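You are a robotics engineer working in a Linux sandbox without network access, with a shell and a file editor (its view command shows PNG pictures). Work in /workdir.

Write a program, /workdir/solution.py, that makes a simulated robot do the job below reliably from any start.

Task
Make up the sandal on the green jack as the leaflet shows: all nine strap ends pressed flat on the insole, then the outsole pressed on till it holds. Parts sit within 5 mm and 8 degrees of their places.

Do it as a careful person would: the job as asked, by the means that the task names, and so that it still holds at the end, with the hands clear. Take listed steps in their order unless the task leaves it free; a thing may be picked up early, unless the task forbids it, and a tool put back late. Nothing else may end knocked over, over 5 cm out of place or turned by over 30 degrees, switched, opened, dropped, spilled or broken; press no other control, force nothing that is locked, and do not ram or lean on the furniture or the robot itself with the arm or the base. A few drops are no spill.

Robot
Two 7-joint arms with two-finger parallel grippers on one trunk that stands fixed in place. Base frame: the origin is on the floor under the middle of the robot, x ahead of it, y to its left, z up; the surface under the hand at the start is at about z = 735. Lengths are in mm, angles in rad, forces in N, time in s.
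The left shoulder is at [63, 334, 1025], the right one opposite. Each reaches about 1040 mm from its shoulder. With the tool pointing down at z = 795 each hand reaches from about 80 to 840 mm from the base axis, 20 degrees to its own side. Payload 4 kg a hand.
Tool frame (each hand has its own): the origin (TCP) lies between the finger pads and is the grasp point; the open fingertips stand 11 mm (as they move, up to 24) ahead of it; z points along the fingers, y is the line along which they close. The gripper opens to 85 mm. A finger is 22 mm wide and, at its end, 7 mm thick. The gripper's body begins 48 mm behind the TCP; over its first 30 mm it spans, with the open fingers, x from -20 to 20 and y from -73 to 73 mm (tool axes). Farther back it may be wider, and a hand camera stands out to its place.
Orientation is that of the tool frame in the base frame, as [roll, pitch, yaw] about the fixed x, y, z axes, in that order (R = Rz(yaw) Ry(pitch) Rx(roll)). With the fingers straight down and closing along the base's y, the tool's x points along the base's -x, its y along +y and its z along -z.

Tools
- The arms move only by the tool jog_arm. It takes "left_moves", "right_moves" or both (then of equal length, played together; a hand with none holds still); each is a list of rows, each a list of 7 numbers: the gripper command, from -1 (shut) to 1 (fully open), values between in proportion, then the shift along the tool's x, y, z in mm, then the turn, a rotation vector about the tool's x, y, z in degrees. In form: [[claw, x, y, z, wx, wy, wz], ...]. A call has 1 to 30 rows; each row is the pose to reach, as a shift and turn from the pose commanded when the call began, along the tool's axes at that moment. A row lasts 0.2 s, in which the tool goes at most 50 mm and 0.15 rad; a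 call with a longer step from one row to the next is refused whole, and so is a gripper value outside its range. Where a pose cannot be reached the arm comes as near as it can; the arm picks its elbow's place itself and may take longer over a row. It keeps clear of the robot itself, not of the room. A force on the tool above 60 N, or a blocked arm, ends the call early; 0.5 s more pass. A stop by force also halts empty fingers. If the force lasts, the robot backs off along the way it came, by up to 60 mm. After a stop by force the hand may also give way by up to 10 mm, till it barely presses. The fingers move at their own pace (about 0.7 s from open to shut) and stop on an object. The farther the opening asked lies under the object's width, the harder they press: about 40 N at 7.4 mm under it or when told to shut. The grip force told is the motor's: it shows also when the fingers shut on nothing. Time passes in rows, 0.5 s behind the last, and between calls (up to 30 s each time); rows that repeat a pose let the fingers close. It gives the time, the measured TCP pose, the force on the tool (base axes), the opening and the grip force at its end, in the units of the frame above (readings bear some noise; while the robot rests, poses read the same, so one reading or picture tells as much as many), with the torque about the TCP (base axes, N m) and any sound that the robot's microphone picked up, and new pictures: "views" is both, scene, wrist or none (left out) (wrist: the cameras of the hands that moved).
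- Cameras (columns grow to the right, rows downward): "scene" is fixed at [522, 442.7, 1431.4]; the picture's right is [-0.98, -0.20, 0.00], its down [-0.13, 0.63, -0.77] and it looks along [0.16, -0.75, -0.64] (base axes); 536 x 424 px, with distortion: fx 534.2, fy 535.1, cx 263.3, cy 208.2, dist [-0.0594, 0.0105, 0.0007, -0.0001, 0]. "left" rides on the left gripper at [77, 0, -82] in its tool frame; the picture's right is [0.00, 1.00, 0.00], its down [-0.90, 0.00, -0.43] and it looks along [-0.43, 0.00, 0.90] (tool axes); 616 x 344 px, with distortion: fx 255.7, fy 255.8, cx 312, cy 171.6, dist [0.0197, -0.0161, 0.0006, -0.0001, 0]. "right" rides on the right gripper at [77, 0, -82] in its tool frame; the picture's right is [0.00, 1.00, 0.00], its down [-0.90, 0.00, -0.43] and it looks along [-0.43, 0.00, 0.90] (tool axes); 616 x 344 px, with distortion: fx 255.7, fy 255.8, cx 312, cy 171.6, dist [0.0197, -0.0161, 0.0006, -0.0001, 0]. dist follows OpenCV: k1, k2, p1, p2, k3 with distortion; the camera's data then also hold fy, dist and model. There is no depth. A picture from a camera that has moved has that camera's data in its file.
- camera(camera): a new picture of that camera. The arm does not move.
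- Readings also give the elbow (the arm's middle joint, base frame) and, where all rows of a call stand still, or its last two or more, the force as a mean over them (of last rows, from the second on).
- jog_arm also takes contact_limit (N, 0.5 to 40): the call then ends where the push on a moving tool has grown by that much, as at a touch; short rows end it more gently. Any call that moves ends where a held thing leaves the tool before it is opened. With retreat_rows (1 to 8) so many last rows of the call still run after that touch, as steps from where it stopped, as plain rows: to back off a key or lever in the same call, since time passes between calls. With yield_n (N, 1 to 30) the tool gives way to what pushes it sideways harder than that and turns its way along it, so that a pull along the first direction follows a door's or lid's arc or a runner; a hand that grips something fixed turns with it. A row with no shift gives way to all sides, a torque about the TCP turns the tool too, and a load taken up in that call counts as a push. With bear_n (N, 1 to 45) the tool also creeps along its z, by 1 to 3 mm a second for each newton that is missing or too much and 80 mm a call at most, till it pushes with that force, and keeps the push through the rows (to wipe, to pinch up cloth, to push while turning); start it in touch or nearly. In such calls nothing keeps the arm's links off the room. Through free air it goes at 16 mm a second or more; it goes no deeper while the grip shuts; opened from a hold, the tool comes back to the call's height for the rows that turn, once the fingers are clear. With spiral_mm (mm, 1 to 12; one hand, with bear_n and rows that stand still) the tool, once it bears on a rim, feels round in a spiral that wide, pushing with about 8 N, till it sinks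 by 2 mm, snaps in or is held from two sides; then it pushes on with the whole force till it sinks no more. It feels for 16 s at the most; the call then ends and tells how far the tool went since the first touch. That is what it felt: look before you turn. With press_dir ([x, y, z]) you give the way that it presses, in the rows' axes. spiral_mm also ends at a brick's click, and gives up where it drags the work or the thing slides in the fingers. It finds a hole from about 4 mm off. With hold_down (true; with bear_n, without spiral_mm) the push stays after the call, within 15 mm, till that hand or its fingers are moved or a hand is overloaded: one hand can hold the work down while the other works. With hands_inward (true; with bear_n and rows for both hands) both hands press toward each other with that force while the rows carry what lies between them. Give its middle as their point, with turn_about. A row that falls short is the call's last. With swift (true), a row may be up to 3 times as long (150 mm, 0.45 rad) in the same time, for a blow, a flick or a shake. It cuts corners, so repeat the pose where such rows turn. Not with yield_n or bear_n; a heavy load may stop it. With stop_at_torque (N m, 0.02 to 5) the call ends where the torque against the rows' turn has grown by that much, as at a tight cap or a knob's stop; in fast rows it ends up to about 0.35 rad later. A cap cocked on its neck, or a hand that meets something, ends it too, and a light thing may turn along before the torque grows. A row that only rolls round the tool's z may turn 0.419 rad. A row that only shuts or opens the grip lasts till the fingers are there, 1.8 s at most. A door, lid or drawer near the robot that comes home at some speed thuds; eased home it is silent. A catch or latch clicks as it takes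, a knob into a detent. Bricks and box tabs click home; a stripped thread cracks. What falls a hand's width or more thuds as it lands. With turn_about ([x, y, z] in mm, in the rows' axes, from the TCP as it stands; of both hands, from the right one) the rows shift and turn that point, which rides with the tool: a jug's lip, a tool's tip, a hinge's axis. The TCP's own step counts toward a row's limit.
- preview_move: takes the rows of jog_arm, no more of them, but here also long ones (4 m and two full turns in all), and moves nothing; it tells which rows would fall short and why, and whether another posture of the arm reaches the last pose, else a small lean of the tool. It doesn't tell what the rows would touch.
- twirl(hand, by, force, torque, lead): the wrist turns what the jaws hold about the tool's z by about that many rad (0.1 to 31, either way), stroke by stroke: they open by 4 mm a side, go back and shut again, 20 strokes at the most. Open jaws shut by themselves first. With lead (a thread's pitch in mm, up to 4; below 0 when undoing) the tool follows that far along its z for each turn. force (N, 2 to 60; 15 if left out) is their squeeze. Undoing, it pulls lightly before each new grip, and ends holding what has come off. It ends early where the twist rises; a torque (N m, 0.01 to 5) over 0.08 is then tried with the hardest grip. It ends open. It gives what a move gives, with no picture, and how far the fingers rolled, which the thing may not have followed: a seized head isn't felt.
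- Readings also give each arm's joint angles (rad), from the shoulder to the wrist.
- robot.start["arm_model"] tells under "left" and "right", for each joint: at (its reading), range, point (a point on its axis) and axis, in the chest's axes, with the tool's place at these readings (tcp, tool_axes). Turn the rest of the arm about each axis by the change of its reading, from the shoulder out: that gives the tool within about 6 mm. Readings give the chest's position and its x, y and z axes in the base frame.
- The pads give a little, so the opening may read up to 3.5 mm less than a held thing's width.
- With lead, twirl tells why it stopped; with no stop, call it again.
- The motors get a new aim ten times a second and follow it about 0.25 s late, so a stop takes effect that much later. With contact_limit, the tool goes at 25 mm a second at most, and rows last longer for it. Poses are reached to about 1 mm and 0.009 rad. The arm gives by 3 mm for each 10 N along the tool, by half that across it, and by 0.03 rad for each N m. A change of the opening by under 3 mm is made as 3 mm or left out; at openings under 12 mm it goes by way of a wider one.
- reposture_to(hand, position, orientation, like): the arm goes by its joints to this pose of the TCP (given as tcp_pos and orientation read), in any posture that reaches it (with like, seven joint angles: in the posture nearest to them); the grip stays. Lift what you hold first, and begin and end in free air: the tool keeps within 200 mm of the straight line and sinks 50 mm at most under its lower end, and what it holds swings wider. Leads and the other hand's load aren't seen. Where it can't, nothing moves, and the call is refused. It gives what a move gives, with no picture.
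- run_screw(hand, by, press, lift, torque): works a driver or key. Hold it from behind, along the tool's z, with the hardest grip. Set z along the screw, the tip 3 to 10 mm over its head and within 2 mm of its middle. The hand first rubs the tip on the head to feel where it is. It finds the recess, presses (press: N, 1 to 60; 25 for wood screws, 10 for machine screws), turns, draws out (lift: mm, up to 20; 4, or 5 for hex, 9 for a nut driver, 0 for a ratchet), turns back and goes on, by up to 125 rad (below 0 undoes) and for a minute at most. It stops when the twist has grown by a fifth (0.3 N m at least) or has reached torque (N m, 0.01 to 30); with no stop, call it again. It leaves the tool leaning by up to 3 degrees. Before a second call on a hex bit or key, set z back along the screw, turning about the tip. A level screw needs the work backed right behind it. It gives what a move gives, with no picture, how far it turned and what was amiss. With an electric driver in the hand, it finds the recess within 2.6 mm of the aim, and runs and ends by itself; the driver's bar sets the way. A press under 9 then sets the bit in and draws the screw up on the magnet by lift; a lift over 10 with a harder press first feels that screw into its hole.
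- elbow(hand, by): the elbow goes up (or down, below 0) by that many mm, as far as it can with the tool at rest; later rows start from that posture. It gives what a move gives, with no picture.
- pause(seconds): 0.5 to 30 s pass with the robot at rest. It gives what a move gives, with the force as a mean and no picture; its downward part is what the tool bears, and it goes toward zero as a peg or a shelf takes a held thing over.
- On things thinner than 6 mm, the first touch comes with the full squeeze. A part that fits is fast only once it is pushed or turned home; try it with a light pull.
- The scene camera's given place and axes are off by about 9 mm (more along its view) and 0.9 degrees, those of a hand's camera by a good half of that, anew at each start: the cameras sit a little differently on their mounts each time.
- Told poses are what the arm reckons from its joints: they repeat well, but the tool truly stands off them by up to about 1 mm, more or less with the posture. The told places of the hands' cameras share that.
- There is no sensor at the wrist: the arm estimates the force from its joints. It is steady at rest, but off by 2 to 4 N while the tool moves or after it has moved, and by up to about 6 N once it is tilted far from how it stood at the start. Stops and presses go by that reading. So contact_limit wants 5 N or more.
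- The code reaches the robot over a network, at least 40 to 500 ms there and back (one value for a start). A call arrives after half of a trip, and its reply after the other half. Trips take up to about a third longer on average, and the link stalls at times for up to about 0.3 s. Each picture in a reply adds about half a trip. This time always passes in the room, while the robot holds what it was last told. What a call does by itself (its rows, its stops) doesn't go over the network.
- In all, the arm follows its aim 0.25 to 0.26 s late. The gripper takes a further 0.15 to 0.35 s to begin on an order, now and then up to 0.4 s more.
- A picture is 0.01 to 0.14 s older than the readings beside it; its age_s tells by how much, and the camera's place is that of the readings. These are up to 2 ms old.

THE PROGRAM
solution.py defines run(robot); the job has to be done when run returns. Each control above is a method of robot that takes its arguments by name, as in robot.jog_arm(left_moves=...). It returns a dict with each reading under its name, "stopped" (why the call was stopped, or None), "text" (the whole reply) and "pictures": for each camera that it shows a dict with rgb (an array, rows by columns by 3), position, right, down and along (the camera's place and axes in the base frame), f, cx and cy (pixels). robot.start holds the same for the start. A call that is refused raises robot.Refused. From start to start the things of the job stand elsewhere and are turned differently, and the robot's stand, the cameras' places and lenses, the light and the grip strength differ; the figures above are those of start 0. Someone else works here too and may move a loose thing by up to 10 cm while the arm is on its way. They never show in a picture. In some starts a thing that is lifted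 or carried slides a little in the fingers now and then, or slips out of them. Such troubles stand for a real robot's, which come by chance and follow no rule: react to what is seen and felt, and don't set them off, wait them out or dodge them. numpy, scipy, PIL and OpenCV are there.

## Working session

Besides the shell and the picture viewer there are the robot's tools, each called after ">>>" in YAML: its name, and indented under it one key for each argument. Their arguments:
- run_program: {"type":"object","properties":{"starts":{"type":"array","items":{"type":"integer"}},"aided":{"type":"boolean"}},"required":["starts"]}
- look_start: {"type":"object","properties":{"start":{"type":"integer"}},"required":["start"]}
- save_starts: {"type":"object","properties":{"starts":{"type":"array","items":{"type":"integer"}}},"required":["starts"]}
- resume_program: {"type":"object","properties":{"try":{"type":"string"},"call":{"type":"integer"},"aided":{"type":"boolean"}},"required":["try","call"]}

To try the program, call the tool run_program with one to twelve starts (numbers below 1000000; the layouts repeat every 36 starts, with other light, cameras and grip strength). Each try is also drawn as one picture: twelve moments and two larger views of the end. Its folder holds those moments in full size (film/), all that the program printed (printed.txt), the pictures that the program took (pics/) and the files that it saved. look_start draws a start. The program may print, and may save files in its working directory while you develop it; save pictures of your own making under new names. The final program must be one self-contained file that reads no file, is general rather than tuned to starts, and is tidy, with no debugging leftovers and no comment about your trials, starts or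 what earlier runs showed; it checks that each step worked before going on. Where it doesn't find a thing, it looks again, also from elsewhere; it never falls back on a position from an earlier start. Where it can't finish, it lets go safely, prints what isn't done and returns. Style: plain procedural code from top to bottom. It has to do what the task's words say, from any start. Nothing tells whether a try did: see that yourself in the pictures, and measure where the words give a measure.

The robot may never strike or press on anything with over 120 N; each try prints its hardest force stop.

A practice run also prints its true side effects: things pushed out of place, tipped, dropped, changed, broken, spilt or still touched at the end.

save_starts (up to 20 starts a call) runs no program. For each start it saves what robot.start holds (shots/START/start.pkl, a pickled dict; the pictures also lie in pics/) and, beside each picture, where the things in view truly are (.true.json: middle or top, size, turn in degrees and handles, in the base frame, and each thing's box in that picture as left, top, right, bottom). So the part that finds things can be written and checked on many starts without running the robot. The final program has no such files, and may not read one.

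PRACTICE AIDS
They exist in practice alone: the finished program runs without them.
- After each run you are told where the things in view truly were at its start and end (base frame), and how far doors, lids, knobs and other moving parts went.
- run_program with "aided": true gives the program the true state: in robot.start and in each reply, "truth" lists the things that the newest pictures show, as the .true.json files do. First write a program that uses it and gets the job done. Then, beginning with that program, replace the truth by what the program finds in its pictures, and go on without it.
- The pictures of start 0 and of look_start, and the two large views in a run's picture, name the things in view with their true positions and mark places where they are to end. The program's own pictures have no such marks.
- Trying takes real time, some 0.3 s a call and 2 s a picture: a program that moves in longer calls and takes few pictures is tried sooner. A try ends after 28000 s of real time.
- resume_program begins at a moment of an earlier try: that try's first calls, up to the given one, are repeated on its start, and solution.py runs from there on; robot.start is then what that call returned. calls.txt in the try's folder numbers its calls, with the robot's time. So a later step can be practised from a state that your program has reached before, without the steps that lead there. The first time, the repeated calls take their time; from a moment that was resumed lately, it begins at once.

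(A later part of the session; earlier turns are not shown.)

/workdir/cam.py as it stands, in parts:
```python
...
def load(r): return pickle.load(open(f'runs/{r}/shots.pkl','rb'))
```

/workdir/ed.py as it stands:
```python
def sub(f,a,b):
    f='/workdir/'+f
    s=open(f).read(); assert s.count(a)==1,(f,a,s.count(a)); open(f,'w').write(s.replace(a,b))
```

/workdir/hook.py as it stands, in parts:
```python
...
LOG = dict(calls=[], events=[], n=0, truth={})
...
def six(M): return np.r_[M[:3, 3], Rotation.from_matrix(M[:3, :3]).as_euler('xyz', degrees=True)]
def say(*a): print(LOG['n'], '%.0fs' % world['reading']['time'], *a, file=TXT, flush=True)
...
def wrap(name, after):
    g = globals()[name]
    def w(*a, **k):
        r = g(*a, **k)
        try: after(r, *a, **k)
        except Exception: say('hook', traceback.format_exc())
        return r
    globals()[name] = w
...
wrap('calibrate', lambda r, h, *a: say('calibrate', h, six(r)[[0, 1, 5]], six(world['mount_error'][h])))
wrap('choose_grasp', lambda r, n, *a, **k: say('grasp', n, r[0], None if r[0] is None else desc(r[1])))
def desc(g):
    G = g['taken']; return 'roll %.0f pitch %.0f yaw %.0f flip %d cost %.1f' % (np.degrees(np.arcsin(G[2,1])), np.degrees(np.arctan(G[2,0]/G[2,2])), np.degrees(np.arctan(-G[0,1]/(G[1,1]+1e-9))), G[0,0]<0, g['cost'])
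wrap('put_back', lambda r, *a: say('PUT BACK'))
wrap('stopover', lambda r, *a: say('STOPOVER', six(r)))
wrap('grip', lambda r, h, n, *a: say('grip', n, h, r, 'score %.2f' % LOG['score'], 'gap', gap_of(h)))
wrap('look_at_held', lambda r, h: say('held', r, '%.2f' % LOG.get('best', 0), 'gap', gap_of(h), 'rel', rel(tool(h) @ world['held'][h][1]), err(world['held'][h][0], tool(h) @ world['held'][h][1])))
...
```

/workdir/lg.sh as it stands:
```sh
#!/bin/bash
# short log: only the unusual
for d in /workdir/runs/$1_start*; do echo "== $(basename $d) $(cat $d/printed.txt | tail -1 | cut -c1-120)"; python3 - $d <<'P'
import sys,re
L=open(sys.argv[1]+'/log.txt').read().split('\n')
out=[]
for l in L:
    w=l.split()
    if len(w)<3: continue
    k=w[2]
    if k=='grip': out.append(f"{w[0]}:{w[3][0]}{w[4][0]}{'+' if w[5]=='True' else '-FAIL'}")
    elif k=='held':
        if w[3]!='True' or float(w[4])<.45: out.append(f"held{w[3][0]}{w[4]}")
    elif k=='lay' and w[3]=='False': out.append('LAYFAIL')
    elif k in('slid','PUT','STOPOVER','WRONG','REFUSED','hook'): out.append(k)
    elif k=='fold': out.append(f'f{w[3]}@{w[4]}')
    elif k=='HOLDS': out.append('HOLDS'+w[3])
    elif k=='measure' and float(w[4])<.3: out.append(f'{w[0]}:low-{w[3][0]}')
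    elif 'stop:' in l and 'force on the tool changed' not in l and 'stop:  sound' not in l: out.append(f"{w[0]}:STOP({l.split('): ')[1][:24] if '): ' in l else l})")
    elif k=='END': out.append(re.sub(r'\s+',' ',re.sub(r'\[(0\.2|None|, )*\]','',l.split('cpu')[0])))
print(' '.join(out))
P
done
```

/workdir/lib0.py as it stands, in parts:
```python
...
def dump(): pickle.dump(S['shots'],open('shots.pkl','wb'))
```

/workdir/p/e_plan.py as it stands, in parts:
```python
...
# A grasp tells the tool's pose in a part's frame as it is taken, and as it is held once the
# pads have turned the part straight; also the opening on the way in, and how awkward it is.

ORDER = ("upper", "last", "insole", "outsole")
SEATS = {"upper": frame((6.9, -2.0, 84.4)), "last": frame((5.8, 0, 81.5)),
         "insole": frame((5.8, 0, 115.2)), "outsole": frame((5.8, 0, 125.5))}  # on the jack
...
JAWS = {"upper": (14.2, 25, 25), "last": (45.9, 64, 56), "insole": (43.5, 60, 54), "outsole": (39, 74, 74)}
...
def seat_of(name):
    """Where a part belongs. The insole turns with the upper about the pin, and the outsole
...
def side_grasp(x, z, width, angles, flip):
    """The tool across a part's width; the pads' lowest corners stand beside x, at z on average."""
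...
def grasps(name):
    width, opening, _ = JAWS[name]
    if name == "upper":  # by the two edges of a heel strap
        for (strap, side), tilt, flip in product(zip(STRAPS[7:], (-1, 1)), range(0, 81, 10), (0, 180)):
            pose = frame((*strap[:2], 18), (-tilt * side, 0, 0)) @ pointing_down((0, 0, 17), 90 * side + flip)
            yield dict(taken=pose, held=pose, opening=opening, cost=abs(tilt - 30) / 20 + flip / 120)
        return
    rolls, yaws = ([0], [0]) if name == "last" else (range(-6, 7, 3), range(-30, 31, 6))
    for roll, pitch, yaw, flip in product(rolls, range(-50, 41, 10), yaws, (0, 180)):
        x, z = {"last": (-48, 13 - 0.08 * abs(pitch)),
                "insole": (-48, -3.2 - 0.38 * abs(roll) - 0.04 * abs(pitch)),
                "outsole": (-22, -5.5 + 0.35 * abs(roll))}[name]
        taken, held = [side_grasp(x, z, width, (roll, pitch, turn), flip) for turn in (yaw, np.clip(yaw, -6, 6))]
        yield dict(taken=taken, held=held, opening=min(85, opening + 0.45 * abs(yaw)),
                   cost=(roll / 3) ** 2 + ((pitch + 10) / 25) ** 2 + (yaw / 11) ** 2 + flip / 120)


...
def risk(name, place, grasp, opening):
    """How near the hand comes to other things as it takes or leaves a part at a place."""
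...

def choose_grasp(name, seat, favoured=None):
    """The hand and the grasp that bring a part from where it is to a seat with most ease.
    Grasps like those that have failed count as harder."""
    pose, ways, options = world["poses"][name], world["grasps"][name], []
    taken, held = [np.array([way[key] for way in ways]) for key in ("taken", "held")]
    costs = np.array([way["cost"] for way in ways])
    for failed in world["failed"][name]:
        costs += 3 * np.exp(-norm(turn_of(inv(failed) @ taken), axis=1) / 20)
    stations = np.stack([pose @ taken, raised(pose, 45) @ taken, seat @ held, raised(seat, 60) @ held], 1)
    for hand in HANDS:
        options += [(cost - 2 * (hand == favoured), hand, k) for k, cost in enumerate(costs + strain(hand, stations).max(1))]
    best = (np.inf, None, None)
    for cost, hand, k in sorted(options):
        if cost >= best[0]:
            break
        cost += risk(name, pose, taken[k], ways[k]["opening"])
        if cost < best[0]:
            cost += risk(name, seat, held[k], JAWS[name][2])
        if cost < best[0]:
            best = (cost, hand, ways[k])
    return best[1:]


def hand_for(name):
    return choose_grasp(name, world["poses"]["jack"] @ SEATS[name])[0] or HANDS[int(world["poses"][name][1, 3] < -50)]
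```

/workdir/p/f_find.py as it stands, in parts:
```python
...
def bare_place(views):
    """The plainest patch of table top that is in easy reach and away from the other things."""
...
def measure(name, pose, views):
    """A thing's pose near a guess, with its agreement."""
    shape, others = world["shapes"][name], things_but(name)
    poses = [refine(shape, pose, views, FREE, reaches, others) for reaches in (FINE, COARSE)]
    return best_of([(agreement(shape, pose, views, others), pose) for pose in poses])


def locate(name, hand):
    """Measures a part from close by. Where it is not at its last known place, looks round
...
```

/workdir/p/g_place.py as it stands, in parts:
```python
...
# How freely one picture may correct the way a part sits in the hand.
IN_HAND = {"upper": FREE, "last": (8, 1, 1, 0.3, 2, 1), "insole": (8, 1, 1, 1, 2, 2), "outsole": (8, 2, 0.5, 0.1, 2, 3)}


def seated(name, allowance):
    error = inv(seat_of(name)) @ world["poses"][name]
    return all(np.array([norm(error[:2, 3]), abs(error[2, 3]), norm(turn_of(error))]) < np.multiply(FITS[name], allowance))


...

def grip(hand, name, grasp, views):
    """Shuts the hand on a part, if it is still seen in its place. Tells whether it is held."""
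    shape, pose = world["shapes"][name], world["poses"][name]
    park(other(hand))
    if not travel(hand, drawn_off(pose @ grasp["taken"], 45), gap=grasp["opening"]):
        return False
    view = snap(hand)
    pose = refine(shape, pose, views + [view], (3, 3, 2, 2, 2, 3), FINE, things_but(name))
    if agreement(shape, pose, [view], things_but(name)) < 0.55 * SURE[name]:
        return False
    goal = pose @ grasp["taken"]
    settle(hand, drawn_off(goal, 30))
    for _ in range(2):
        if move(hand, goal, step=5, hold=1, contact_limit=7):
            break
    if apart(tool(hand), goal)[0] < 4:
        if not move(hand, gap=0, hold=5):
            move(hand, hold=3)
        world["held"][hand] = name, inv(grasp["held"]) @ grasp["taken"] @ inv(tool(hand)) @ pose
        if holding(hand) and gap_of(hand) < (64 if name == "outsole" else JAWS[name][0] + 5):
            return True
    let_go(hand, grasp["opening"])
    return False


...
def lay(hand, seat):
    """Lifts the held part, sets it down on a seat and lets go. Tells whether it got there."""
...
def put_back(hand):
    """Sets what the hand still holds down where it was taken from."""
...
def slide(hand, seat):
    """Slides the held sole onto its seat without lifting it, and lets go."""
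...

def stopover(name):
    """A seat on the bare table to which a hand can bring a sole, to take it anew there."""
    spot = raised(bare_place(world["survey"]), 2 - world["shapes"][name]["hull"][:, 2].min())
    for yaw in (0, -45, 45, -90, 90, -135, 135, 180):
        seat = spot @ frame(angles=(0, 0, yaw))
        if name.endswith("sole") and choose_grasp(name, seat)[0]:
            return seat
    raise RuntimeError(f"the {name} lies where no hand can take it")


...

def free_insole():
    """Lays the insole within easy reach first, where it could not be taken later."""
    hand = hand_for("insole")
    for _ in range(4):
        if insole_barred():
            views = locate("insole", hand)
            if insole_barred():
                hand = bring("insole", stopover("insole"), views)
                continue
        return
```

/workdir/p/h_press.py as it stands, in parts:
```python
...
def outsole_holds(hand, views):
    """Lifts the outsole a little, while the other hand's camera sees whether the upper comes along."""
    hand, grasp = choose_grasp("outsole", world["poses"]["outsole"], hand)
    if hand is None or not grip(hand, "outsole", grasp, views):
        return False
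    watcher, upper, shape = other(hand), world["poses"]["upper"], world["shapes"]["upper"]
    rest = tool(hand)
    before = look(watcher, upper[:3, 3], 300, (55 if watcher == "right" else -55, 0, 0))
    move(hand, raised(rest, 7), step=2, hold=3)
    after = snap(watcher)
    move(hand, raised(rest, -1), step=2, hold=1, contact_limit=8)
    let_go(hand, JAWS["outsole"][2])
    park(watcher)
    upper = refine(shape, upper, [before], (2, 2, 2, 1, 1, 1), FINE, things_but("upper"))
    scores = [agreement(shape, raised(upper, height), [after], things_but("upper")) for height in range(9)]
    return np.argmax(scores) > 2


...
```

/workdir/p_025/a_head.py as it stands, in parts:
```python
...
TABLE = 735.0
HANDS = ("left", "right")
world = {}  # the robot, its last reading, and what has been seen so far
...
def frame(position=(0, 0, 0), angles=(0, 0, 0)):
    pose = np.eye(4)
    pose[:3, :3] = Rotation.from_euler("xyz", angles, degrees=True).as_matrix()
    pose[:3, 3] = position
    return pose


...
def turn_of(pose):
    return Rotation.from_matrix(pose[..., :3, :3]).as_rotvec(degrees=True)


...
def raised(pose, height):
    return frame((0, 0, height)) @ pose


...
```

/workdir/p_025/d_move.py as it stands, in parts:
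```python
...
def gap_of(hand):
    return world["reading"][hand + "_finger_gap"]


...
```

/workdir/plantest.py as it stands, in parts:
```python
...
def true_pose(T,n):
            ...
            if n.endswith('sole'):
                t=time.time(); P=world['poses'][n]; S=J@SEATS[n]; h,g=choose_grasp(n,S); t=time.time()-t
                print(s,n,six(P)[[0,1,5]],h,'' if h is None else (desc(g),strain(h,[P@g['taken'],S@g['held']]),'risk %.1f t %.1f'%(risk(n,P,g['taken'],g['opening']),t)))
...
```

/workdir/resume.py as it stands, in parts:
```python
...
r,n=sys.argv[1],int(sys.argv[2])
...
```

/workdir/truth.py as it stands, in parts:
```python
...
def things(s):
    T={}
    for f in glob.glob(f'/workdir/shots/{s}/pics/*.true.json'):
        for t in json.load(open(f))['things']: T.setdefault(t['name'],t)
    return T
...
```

```bash
cd /workdir && cat truth.py | head -30; python - <<'E'
import json,pickle,numpy as np,glob
L=pickle.load(open('layouts.pkl','rb'))
for s in range(36):
    T={}
    for f in glob.glob(f'shots/{s}/pics/*.true.json'):
        d=json.load(open(f))
        for t in (d if isinstance(d,list) else d.get('things',[])): T[t['name']]=t
    j=''
    if s in L:
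        J=L[s]['jack']; j=(*J[:2,3].round(),round(np.degrees(np.arctan2(J[1,0],J[0,0]))))
    print(s,*[f"{k.split()[1][0]}({T[k]['centre'][0]},{T[k]['centre'][1]},{T[k]['yaw']})" if k in T else '-' for k in ['moulded upper', 'drilled last', 'cemented insole', 'filled outsole', 'left footbed']],[float(x) for x in j])
E
```

```text
import json,glob,pickle,numpy as np
from scipy.spatial.transform import Rotation as Rot
ORD='first second third fourth fifth sixth seventh eighth ninth'.split()
def things(s):
    T={}
    for f in glob.glob(f'/workdir/shots/{s}/pics/*.true.json'):
        for t in json.load(open(f))['things']: T.setdefault(t['name'],t)
    return T
if __name__=='__main__':
    P={o:[] for o in ORD}
    for s in range(36):
        T=things(s); u=T['moulded upper']
        if u['tilt']==0:
            R=Rot.from_euler('z',u['yaw'],degrees=True).as_matrix()
            for o in ORD:
                t=T.get(o+' strap end')
                if t: P[o].append(np.r_[R.T@(np.array(t['pivot'])-u['centre']),R.T@(np.array(t['centre'])-u['centre']),R.T@t['axis'],t['now']])
    M={o:np.mean(P[o],0) for o in ORD}
    np.set_printoptions(precision=2,suppress=True,linewidth=150)
    for o in ORD: print(o,len(P[o]),M[o],np.std(P[o],0).max().round(2))
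    pickle.dump(M,open('straps.pkl','wb'))
    for s in range(36):
        T=things(s); u=T['moulded upper']
        A=[];B=[]
        for o in ORD:
            t=T.get(o+' strap end')
            if t:
                A+=[M[o][:3],M[o][6:9]*100]; B+=[np.array(t['pivot'])-u['centre'],np.array(t['axis'])*100]
        if u['tilt']:
            if not A: print(s,'none',u); continue
0 u(567.0,-36.0,-157.0) l(536.0,-341.0,-38.0) i(759.0,-328.0,-123.0) o(824.0,-131.0,102.0) f(593.0,-507.0,-6.0) [653.0, -213.0, -6.0]
1 u(734.0,-162.0,-117.0) l(507.0,-213.0,27.0) i(793.0,-228.0,-89.0) o(782.0,-6.0,-88.0) f(604.0,-424.0,2.0) [620.0, -123.0, 2.0]
2 u(534.0,167.0,-92.0) l(574.0,-201.0,-15.0) i(775.0,-104.0,-98.0) o(708.0,145.0,-101.0) f(660.0,-321.0,13.0) []
3 u(444.0,-80.0,-15.0) l(531.0,-241.0,23.0) i(741.0,-267.0,-51.0) o(785.0,-11.0,94.0) f(616.0,-412.0,6.0) []
4 u(540.0,-59.0,27.0) l(577.0,-268.0,33.0) i(753.0,-289.0,-68.0) o(821.0,-36.0,105.0) f(642.0,-423.0,1.0) [664.0, -123.0, 1.0]
5 u(533.0,36.0,11.0) l(526.0,-292.0,1.0) i(681.0,-358.0,-67.0) o(770.0,-103.0,-86.0) f(561.0,-503.0,-3.0) [608.0, -204.0, -3.0]
6 u(530.0,-85.0,62.0) l(535.0,-360.0,14.0) i(768.0,-361.0,-99.0) o(795.0,-67.0,-107.0) f(569.0,-499.0,-5.0) []
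7 u(586.0,19.0,-18.0) l(590.0,-352.0,-24.0) i(745.0,-393.0,-98.0) o(753.0,-89.0,-81.0) f(554.0,-502.0,-4.0) []
8 u(484.0,-31.0,150.0) l(669.0,-271.0,-29.0) i(786.0,-222.0,-83.0) o(679.0,42.0,-81.0) f(617.0,-417.0,7.0) []
9 u(516.0,-135.0,-122.0) l(534.0,-333.0,-25.0) i(782.0,-316.0,-89.0) o(745.0,-134.0,-73.0) f(643.0,-515.0,10.0) [616.0, -215.0, 10.0]
10 u(437.0,-59.0,-136.0) l(599.0,-289.0,29.0) i(790.0,-203.0,-94.0) o(696.0,-8.0,101.0) f(614.0,-459.0,4.0) [623.0, -158.0, 4.0]
11 u(496.0,-87.0,-87.0) l(682.0,-300.0,24.0) i(775.0,-127.0,-72.0) o(725.0,39.0,-72.0) - []
12 u(460.0,81.0,75.0) l(598.0,-244.0,-15.0) i(768.0,-270.0,-64.0) o(742.0,-22.0,-68.0) - []
13 u(543.0,-110.0,-51.0) l(495.0,-293.0,-1.0) i(685.0,-417.0,-63.0) o(765.0,-127.0,-70.0) f(558.0,-540.0,-9.0) []
14 u(602.0,31.0,-58.0) l(609.0,-250.0,25.0) i(778.0,-308.0,-86.0) o(770.0,-2.0,-92.0) f(624.0,-454.0,3.0) []
15 u(608.0,-49.0,-19.0) l(642.0,-295.0,21.0) i(778.0,-236.0,-88.0) o(754.0,0.0,-89.0) - []
16 u(490.0,148.0,-129.0) l(529.0,-234.0,31.0) i(770.0,-109.0,-71.0) o(774.0,69.0,-80.0) - [612.0, -64.0, 7.0]
17 u(472.0,57.0,-119.0) l(678.0,-267.0,10.0) i(799.0,-160.0,-76.0) o(756.0,37.0,-67.0) - []
18 u(546.0,17.0,129.0) l(595.0,-274.0,23.0) i(737.0,-319.0,-107.0) o(738.0,-38.0,-81.0) f(567.0,-463.0,-1.0) []
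19 u(497.0,-14.0,-134.0) l(647.0,-273.0,37.0) i(773.0,-184.0,-87.0) o(709.0,69.0,-89.0) f(587.0,-394.0,4.0) []
20 u(542.0,-225.0,-5.0) l(605.0,-413.0,0.0) i(794.0,-368.0,-100.0) o(688.0,-447.0,78.0) f(564.0,-599.0,-8.0) [636.0, -306.0, -9.0]
21 u(689.0,-3.0,125.0) l(592.0,-232.0,3.0) i(754.0,-237.0,-97.0) o(738.0,45.0,-79.0) f(620.0,-422.0,8.0) []
22 u(600.0,24.0,-55.0) l(613.0,-325.0,-24.0) i(749.0,-337.0,-85.0) o(710.0,27.0,116.0) f(582.0,-469.0,1.0) []
23 u(534.0,24.0,144.0) l(666.0,-249.0,43.0) i(816.0,-235.0,-88.0) o(749.0,11.0,-81.0) - [658.0, -148.0, 9.0]
24 u(559.0,-73.0,-40.0) l(574.0,-347.0,-5.0) i(729.0,-299.0,-64.0) o(764.0,-38.0,-85.0) f(581.0,-466.0,3.0) []
25 u(547.0,72.0,-173.0) l(550.0,-285.0,14.0) i(733.0,-308.0,-91.0) o(738.0,-12.0,81.0) f(559.0,-463.0,-1.0) []
26 u(539.0,18.0,10.0) l(536.0,-192.0,10.0) i(780.0,-173.0,-77.0) o(734.0,72.0,-69.0) - []
27 u(498.0,31.0,-35.0) l(624.0,-292.0,6.0) i(790.0,-325.0,-112.0) o(781.0,-20.0,-94.0) f(594.0,-460.0,-3.0) []
28 u(417.0,-72.0,130.0) l(580.0,-286.0,4.0) i(751.0,-228.0,-103.0) o(718.0,-1.0,105.0) f(614.0,-440.0,4.0) []
29 u(405.0,97.0,-65.0) l(638.0,-256.0,-30.0) i(794.0,-232.0,-83.0) o(747.0,3.0,-73.0) f(609.0,-394.0,5.0) []
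30 u(586.0,-50.0,35.0) l(565.0,-236.0,3.0) i(805.0,-218.0,-45.0) o(741.0,56.0,-86.0) - []
31 u(471.0,-41.0,20.0) l(619.0,-328.0,-27.0) i(747.0,-349.0,-91.0) o(788.0,-130.0,104.0) f(578.0,-504.0,-4.0) [626.0, -206.0, -4.0]
32 u(646.0,91.0,-2.0) l(760.0,-78.0,7.0) i(921.0,-35.0,-67.0) o(804.0,253.0,-58.0) - [748.0, 55.0, 30.0]
33 u(652.0,102.0,148.0) l(714.0,-289.0,21.0) i(799.0,-98.0,-80.0) o(766.0,92.0,91.0) f(698.0,-441.0,13.0) []
34 u(648.0,-132.0,-35.0) l(658.0,-426.0,-21.0) i(804.0,-341.0,-95.0) o(830.0,-133.0,-85.0) f(584.0,-531.0,-9.0) [659.0, -239.0, -9.0]
35 u(616.0,9.0,142.0) l(683.0,-251.0,-26.0) i(812.0,-174.0,-94.0) o(688.0,48.0,-83.0) f(642.0,-402.0,5.0) []
```

```bash
cd /workdir && export OMP_NUM_THREADS=1 OPENBLAS_NUM_THREADS=1 && python - <<'E'
from ed import sub
sub('p/e_plan.py','''    rolls, yaws = ([0], [0]) if name == "last" else (range(-6, 7, 3), range(-30, 31, 6))
    for roll, pitch, yaw, flip in product(rolls, range(-50, 41, 10), yaws, (0, 180)):
        x, z = {"last": (-48, 13 - 0.08 * abs(pitch)),
                "insole": (-48, -3.2 - 0.38 * abs(roll) - 0.04 * abs(pitch)),
                "outsole": (-22, -5.5 + 0.35 * abs(roll))}[name]
        taken, held = [side_grasp(x, z, width, (roll, pitch, turn), flip) for turn in (yaw, np.clip(yaw, -6, 6))]
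''','''    rolls = [0] if name == "last" else range(-6, 7, 3)
    yaws = {"last": [0], "insole": range(-30, 31, 6), "outsole": range(-18, 19, 6)}[name]
    for roll, pitch, yaw, flip in product(rolls, range(-50, 41, 10), yaws, (0, 180)):
        askew = abs(yaw) > 6
        x, z = {"last": (-48, 13 - 0.08 * abs(pitch)),
                "insole": (-48 + 4 * askew, -3.2 - 0.38 * abs(roll) - 0.04 * abs(pitch) - 2.5 * askew),
                "outsole": (-22, -5.5 + 0.35 * abs(roll))}[name]
        taken = side_grasp(x + 0.45 * (abs(yaw) - 6) * askew, z, width, (roll, pitch, yaw), flip)
        held = side_grasp(x, z, width, (roll, pitch, np.clip(yaw, -6, 6)), flip)
''')
sub('p/g_place.py','''spot = raised(bare_place(world["survey"]), 2 - world''','''spot = raised(bare_place(world["survey"]), 4 - world''')
E
cat > mklay.py <<'E'
exec(open('plantest.py').read().split("if __name__")[0])
from truth import things
for s in range(36):
    if s in L: continue
    T=things(s)
    if 'left footbed' not in T: print('no',s); continue
    f=T['left footbed']; J=frame((*f['centre'][:2],TABLE),(0,0,f['yaw']))@frame((29,299,0))
    d=dict(jack=J,**{n:true_pose(T,n) for n in ORDER})
    if d['upper'] is None: d['upper']=frame(T['moulded upper']['centre'])
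    L[s]=d
pickle.dump(L,open('layouts.pkl','wb'))
E
python mklay.py; python plantest.py | sed 's/array//; s/  */ /g'
```

```text
no 11
no 12
no 15
no 17
no 26
no 30
grasps 0.6782081127166748
0 insole [ 759. -328. -123.] right ('roll 0 pitch 10 yaw -0 flip 0 cost 0.6', ([0., 0.]), 'risk 0.0 t 0.7')
0 outsole [ 824. -131. 102.] right ('roll 6 pitch -30 yaw -18 flip 0 cost 7.3', ([2., 0.]), 'risk 0.1 t 0.3')
1 insole [ 793. -228. -89.] right ('roll -3 pitch 10 yaw -0 flip 0 cost 1.6', ([2., 0.]), 'risk 0.0 t 0.7')
1 outsole [782. -6. -88.] left ('roll -0 pitch -30 yaw 12 flip 0 cost 1.8', ([0., 0.]), 'risk 0.0 t 0.4')
2 insole [ 775. -104. -98.] right ('roll -6 pitch 10 yaw -0 flip 0 cost 4.6', ([1.1, 0. ]), 'risk 0.0 t 0.8')
2 outsole [ 708. 145. -101.] left ('roll -0 pitch -10 yaw -0 flip 0 cost 0.0', ([0., 0.]), 'risk 0.0 t 0.6')
3 insole [ 741. -267. -51.] right ('roll 0 pitch 0 yaw -0 flip 0 cost 0.2', ([0., 0.]), 'risk 0.0 t 1.0')
3 outsole [785. -11. 94.] right ('roll 3 pitch -30 yaw -12 flip 0 cost 2.8', ([0.1, 0. ]), 'risk 3.9 t 0.5')
4 insole [ 753. -289. -68.] right ('roll 0 pitch 0 yaw -0 flip 0 cost 0.2', ([0., 0.]), 'risk 0.0 t 0.8')
4 outsole [821. -36. 105.] None 
5 insole [ 681. -358. -67.] right ('roll 0 pitch 0 yaw -0 flip 0 cost 0.2', ([0., 0.]), 'risk 0.0 t 1.0')
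5 outsole [ 770. -103. -86.] left ('roll -0 pitch -40 yaw 6 flip 0 cost 1.7', ([0., 0.]), 'risk 0.0 t 0.4')
6 insole [ 768. -361. -99.] right ('roll 0 pitch 10 yaw -0 flip 0 cost 0.6', ([0.2, 0. ]), 'risk 0.0 t 0.7')
6 outsole [ 795. -67. -107.] right ('roll -3 pitch 20 yaw -6 flip 0 cost 2.7', ([0.4, 0. ]), 'risk 0.0 t 0.3')
7 insole [ 745. -393. -98.] right ('roll 0 pitch 0 yaw -0 flip 0 cost 0.2', ([0., 0.]), 'risk 0.0 t 0.8')
7 outsole [753. -89. -81.] left ('roll -0 pitch -30 yaw -0 flip 0 cost 0.6', ([0.1, 0. ]), 'risk 0.0 t 0.5')
8 insole [ 786. -222. -83.] right ('roll -3 pitch 10 yaw -0 flip 0 cost 1.6', ([1.1, 0. ]), 'risk 0.0 t 0.8')
8 outsole [679. 42. -81.] left ('roll -0 pitch -10 yaw -0 flip 0 cost 0.0', ([0., 0.]), 'risk 0.0 t 0.6')
9 insole [ 782. -316. -89.] right ('roll -3 pitch 0 yaw -0 flip 0 cost 1.2', ([0.1, 0. ]), 'risk 0.0 t 0.7')
9 outsole [ 745. -134. -73.] right ('roll -3 pitch -10 yaw -0 flip 0 cost 1.0', ([0., 0.]), 'risk 0.0 t 0.5')
10 insole [ 790. -203. -94.] right ('roll -3 pitch 10 yaw -0 flip 0 cost 1.6', ([2.1, 0. ]), 'risk 0.0 t 0.7')
10 outsole [696. -8. 101.] right ('roll -0 pitch -10 yaw -0 flip 0 cost 0.0', ([0., 0.]), 'risk 0.0 t 0.6')
13 insole [ 685. -417. -63.] right ('roll 0 pitch 0 yaw -0 flip 0 cost 0.2', ([0., 0.]), 'risk 0.0 t 0.9')
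13 outsole [ 765. -127. -70.] left ('roll -0 pitch -30 yaw -0 flip 0 cost 0.6', ([0., 0.]), 'risk 0.0 t 0.5')
14 insole [ 778. -308. -86.] right ('roll -3 pitch 0 yaw -0 flip 0 cost 1.2', ([0., 0.]), 'risk 0.0 t 0.7')
14 outsole [770. -2. -92.] left ('roll -0 pitch -40 yaw 6 flip 0 cost 1.7', ([0., 0.]), 'risk 0.0 t 0.4')
16 insole [ 770. -109. -71.] right ('roll -6 pitch 20 yaw -0 flip 0 cost 5.4', ([0.9, 0. ]), 'risk 0.0 t 1.5')
16 outsole [774. 69. -80.] left ('roll -3 pitch -20 yaw 6 flip 0 cost 1.5', ([0., 0.]), 'risk 0.8 t 0.5')
18 insole [ 737. -319. -107.] right ('roll 0 pitch 0 yaw -0 flip 0 cost 0.2', ([0., 0.]), 'risk 0.0 t 0.8')
18 outsole [738. -38. -81.] left ('roll -0 pitch -20 yaw -0 flip 0 cost 0.2', ([0., 0.]), 'risk 0.0 t 0.5')
19 insole [ 773. -184. -87.] right ('roll -3 pitch 10 yaw -0 flip 0 cost 1.6', ([0.4, 0. ]), 'risk 0.0 t 0.8')
19 outsole [709. 69. -89.] left ('roll -0 pitch -10 yaw -0 flip 0 cost 0.0', ([0., 0.]), 'risk 0.0 t 0.6')
20 insole [ 794. -368. -100.] right ('roll -3 pitch 20 yaw -0 flip 0 cost 2.4', ([0.5, 0. ]), 'risk 0.0 t 0.6')
20 outsole [ 688. -447. 78.] right ('roll -0 pitch -10 yaw -0 flip 0 cost 0.0', ([0., 0.]), 'risk 0.0 t 0.5')
21 insole [ 754. -237. -97.] right ('roll 0 pitch 10 yaw -0 flip 0 cost 0.6', ([0., 0.]), 'risk 0.0 t 0.8')
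21 outsole [738. 45. -79.] left ('roll -0 pitch -10 yaw -0 flip 0 cost 0.0', ([0., 0.]), 'risk 0.0 t 0.5')
22 insole [ 749. -337. -85.] right ('roll 0 pitch 0 yaw -0 flip 0 cost 0.2', ([0., 0.]), 'risk 0.0 t 0.9')
22 outsole [710. 27. 116.] right ('roll 3 pitch -20 yaw -12 flip 0 cost 2.4', ([0.4, 0. ]), 'risk 0.0 t 0.5')
23 insole [ 816. -235. -88.] right ('roll -6 pitch 20 yaw -6 flip 0 cost 5.7', ([0.7, 0. ]), 'risk 0.0 t 0.6')
23 outsole [749. 11. -81.] left ('roll -0 pitch -30 yaw -0 flip 0 cost 0.6', ([0., 0.]), 'risk 0.0 t 0.4')
24 insole [ 729. -299. -64.] right ('roll 0 pitch 0 yaw -0 flip 0 cost 0.2', ([0., 0.]), 'risk 0.0 t 1.0')
24 outsole [764. -38. -85.] left ('roll -3 pitch -20 yaw 6 flip 0 cost 1.5', ([0.2, 0. ]), 'risk 0.6 t 0.5')
25 insole [ 733. -308. -91.] right ('roll 0 pitch 0 yaw -0 flip 0 cost 0.2', ([0., 0.]), 'risk 0.0 t 1.0')
25 outsole [738. -12. 81.] right ('roll -0 pitch -20 yaw -0 flip 0 cost 0.2', ([0., 0.]), 'risk 0.0 t 0.5')
27 insole [ 790. -325. -112.] right ('roll 0 pitch 20 yaw -0 flip 0 cost 1.4', ([0.2, 0. ]), 'risk 0.0 t 0.7')
27 outsole [781. -20. -94.] left ('roll -0 pitch -40 yaw 12 flip 0 cost 2.6', ([0., 0.]), 'risk 0.0 t 0.4')
28 insole [ 751. -228. -103.] right ('roll 0 pitch 10 yaw -0 flip 0 cost 0.6', ([0., 0.]), 'risk 0.1 t 0.8')
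28 outsole [718. -1. 105.] right ('roll 3 pitch -10 yaw -0 flip 0 cost 1.0', ([0.4, 0. ]), 'risk 0.0 t 0.5')
29 insole [ 794. -232. -83.] right ('roll -3 pitch 10 yaw -0 flip 0 cost 1.6', ([2.2, 0. ]), 'risk 0.0 t 0.9')
29 outsole [747. 3. -73.] left ('roll -0 pitch -20 yaw -0 flip 0 cost 0.2', ([0., 0.]), 'risk 0.0 t 0.5')
31 insole [ 747. -349. -91.] right ('roll 0 pitch 0 yaw -0 flip 0 cost 0.2', ([0., 0.]), 'risk 0.0 t 0.8')
31 outsole [ 788. -130. 104.] right ('roll 3 pitch -30 yaw -18 flip 0 cost 4.3', ([0.2, 0. ]), 'risk 0.0 t 0.4')
32 insole [921. -35. -67.] None 
32 outsole [804. 253. -58.] left ('roll -0 pitch -20 yaw -0 flip 0 cost 0.2', ([0., 0.]), 'risk 0.0 t 0.4')
33 insole [799. -98. -80.] left ('roll -0 pitch -50 yaw -0 flip 0 cost 2.6', ([0., 0.]), 'risk 0.0 t 0.7')
33 outsole [766. 92. 91.] right ('roll -0 pitch -40 yaw -12 flip 0 cost 2.6', ([0., 0.]), 'risk 0.0 t 0.4')
34 insole [ 804. -341. -95.] right ('roll -6 pitch 10 yaw -0 flip 0 cost 4.6', ([0.3, 0. ]), 'risk 0.0 t 0.6')
34 outsole [ 830. -133. -85.] left ('roll -0 pitch -50 yaw 18 flip 0 cost 5.2', ([0.3, 0. ]), 'risk 0.0 t 0.3')
35 insole [ 812. -174. -94.] right ('roll -6 pitch 20 yaw -6 flip 0 cost 5.7', ([0.5, 0. ]), 'risk 0.0 t 0.7')
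35 outsole [688. 48. -83.] left ('roll -0 pitch -20 yaw -0 flip 0 cost 0.2', ([0., 0.]), 'risk 0.0 t 0.6')
```

```bash
cd /workdir && export OMP_NUM_THREADS=1 OPENBLAS_NUM_THREADS=1 && cp -r p p_026 && python - <<'E'
from ed import sub
sub('p/e_plan.py','''# pads have turned the part straight; also the opening on the way in, and how awkward it is.
''','''# pads have turned the part straight; also the opening on the way in, and how awkward it is.
# A plan is a grasp with the hand that makes it and the seat that the part goes to.
''')
sub('p/e_plan.py','''def choose_grasp(name, seat, favoured=None):
    """The hand and the grasp that bring a part from where it is to a seat with most ease.
    Grasps like those that have failed count as harder."""''','''def easiest(plans):
    return min(plans, key=lambda plan: plan["cost"])


def plan_for(name, seat, favoured=None):
    """The plan that brings a part from where it is to a seat with most ease; without a hand
    where there is none. Grasps like those that have failed count as harder."""''')
sub('p/e_plan.py','''    best = (np.inf, None, None)
    for cost, hand, k in sorted(options):
        if cost >= best[0]:
            break
        cost += risk(name, pose, taken[k], ways[k]["opening"])
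        if cost < best[0]:
            cost += risk(name, seat, held[k], JAWS[name][2])
        if cost < best[0]:
            best = (cost, hand, ways[k])
    return best[1:]


def hand_for(name):
    return choose_grasp(name, world["poses"]["jack"] @ SEATS[name])[0] or HANDS[int(world["poses"][name][1, 3] < -50)]
''','''    best = dict(cost=np.inf, hand=None)
    for cost, hand, k in sorted(options):
        if cost >= best["cost"]:
            break
        cost += risk(name, pose, taken[k], ways[k]["opening"])
        if cost < best["cost"]:
            cost += risk(name, seat, held[k], JAWS[name][2])
        best = easiest([best, dict(ways[k], cost=cost, hand=hand, seat=seat)])
    return best


def hand_for(name):
    return plan_for(name, world["poses"]["jack"] @ SEATS[name])["hand"] or HANDS[int(world["poses"][name][1, 3] < -50)]
''')
s=open('p/g_place.py').read()
s=s[:s.index('def stopover')]+'''def stopover(name, favoured):
    """The plan that lays a sole on the bare table, to take it anew there."""
    spot = raised(bare_place(world["survey"]), 4 - world["shapes"][name]["hull"][:, 2].min())
    plan = easiest([plan_for(name, spot @ frame(angles=(0, 0, yaw)), favoured) for yaw in range(0, 360, 60)])
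    return dict(plan, cost=plan["cost"] + DETOUR)


def bring(name, plan, views):
    """Carries a plan out, if its hand is the one that has just seen the part."""
    hand = plan["hand"]
    if hand is None:
        raise RuntimeError(f"the {name} lies where no hand can take it")
    if hand != views[0]["hand"]:
        return
    error = inv(plan["seat"]) @ world["poses"][name]
    if not grip(name, plan, views):
        world["failed"][name].append(plan["taken"])
    elif name in SOLES and norm(error[:3, 3]) < 15 and abs(error[2, 3]) < 3 and norm(turn_of(error)[:2]) < 3.5:
        slide(hand, plan["seat"])
    elif not lay(hand, plan["seat"]):
        put_back(hand)


def place(name, hand, allowance=1.0):
    """Brings a part to its seat, and again till it is seen to sit there. Returns the hand that did it."""
    for attempt in range(9):
        views = locate(name, hand)
        hand = views[0]["hand"]
        if seated(name, allowance + attempt / 10):
            if name == "last":
                world["poses"]["upper"] = measure("upper", world["poses"]["upper"], views)[1]
            return hand
        plan = plan_for(name, seat_of(name), hand)
        if plan["cost"] > DETOUR and name in SOLES:
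            plan = easiest([plan, stopover(name, hand)])
        bring(name, plan, views)
        hand = plan["hand"]
    raise RuntimeError(f"the {name} does not sit on its seat")


def free_sole(name):
    """Lays a sole within easy reach first, where the work on the jack would bar the way to it."""
    hand, views = None, None
    for _ in range(5):
        now = world["poses"]
        world["poses"] = dict(now, upper=seat_of("upper"), last=seat_of("last"))
        later = plan_for(name, now["jack"] @ SEATS[name])
        world["poses"] = now
        plan = later if later["cost"] < DETOUR else easiest([later, stopover(name, hand)])
        if plan is later:
            return
        if views:
            bring(name, plan, views)
        hand = plan["hand"]
        views = locate(name, hand)


'''
s=s.replace('''"outsole": (8, 2, 0.5, 0.1, 2, 3)}
''','''"outsole": (8, 2, 0.5, 0.1, 2, 3)}
DETOUR = 7  # how awkward it counts to lay a sole down on the way
''')
open('p/g_place.py','w').write(s)
sub('p/e_plan.py','''ORDER = ("upper", "last", "insole", "outsole")
''','''SOLES = ("insole", "outsole")
ORDER = ("upper", "last", *SOLES)
''')
sub('p/g_place.py','''def grip(hand, name, grasp, views):
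    """Shuts the hand on a part, if it is still seen in its place. Tells whether it is held."""
    shape, pose = world''','''def grip(name, grasp, views):
    """Shuts the hand on a part, if it is still seen in its place. Tells whether it is held."""
    hand, shape, pose = grasp["hand"], world''')
sub('p/h_press.py','''    hand, grasp = choose_grasp("outsole", world["poses"]["outsole"], hand)
    if hand is None or not grip(hand, "outsole", grasp, views):''','''    plan = plan_for("outsole", world["poses"]["outsole"], hand)
    hand = plan["hand"]
    if hand is None or not grip("outsole", plan, views):''')
sub('p/i_run.py','''        free_insole()
''','''        for name in SOLES:
            free_sole(name)
''')
sub('hook.py',"wrap('choose_grasp', lambda r, n, *a, **k: say('grasp', n, r[0], None if r[0] is None else desc(r[1])))\n","")
sub('hook.py',"say('STOPOVER', six(r))","say('stopover', r['hand'], r['hand'] and (six(r['seat']), desc(r)))")
sub('hook.py',"lambda r, h, n, *a: say('grip', n, h, r, 'score %.2f' % LOG['score'], 'gap', gap_of(h))","lambda r, n, g, *a: say('grip', n, g['hand'], r, 'score %.2f' % LOG['score'], 'gap', gap_of(g['hand']), desc(g))")
sub('plantest.py',"h,g=choose_grasp(n,S);","g=plan_for(n,S); h=g['hand'];")
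sub('lg.sh',"'STOPOVER'","'stopover'")
E
grep -n "choose_grasp" p/*.py hook.py rv.py resume.py; ./mk.sh hook.py
```

```text
1446 solution.py
```

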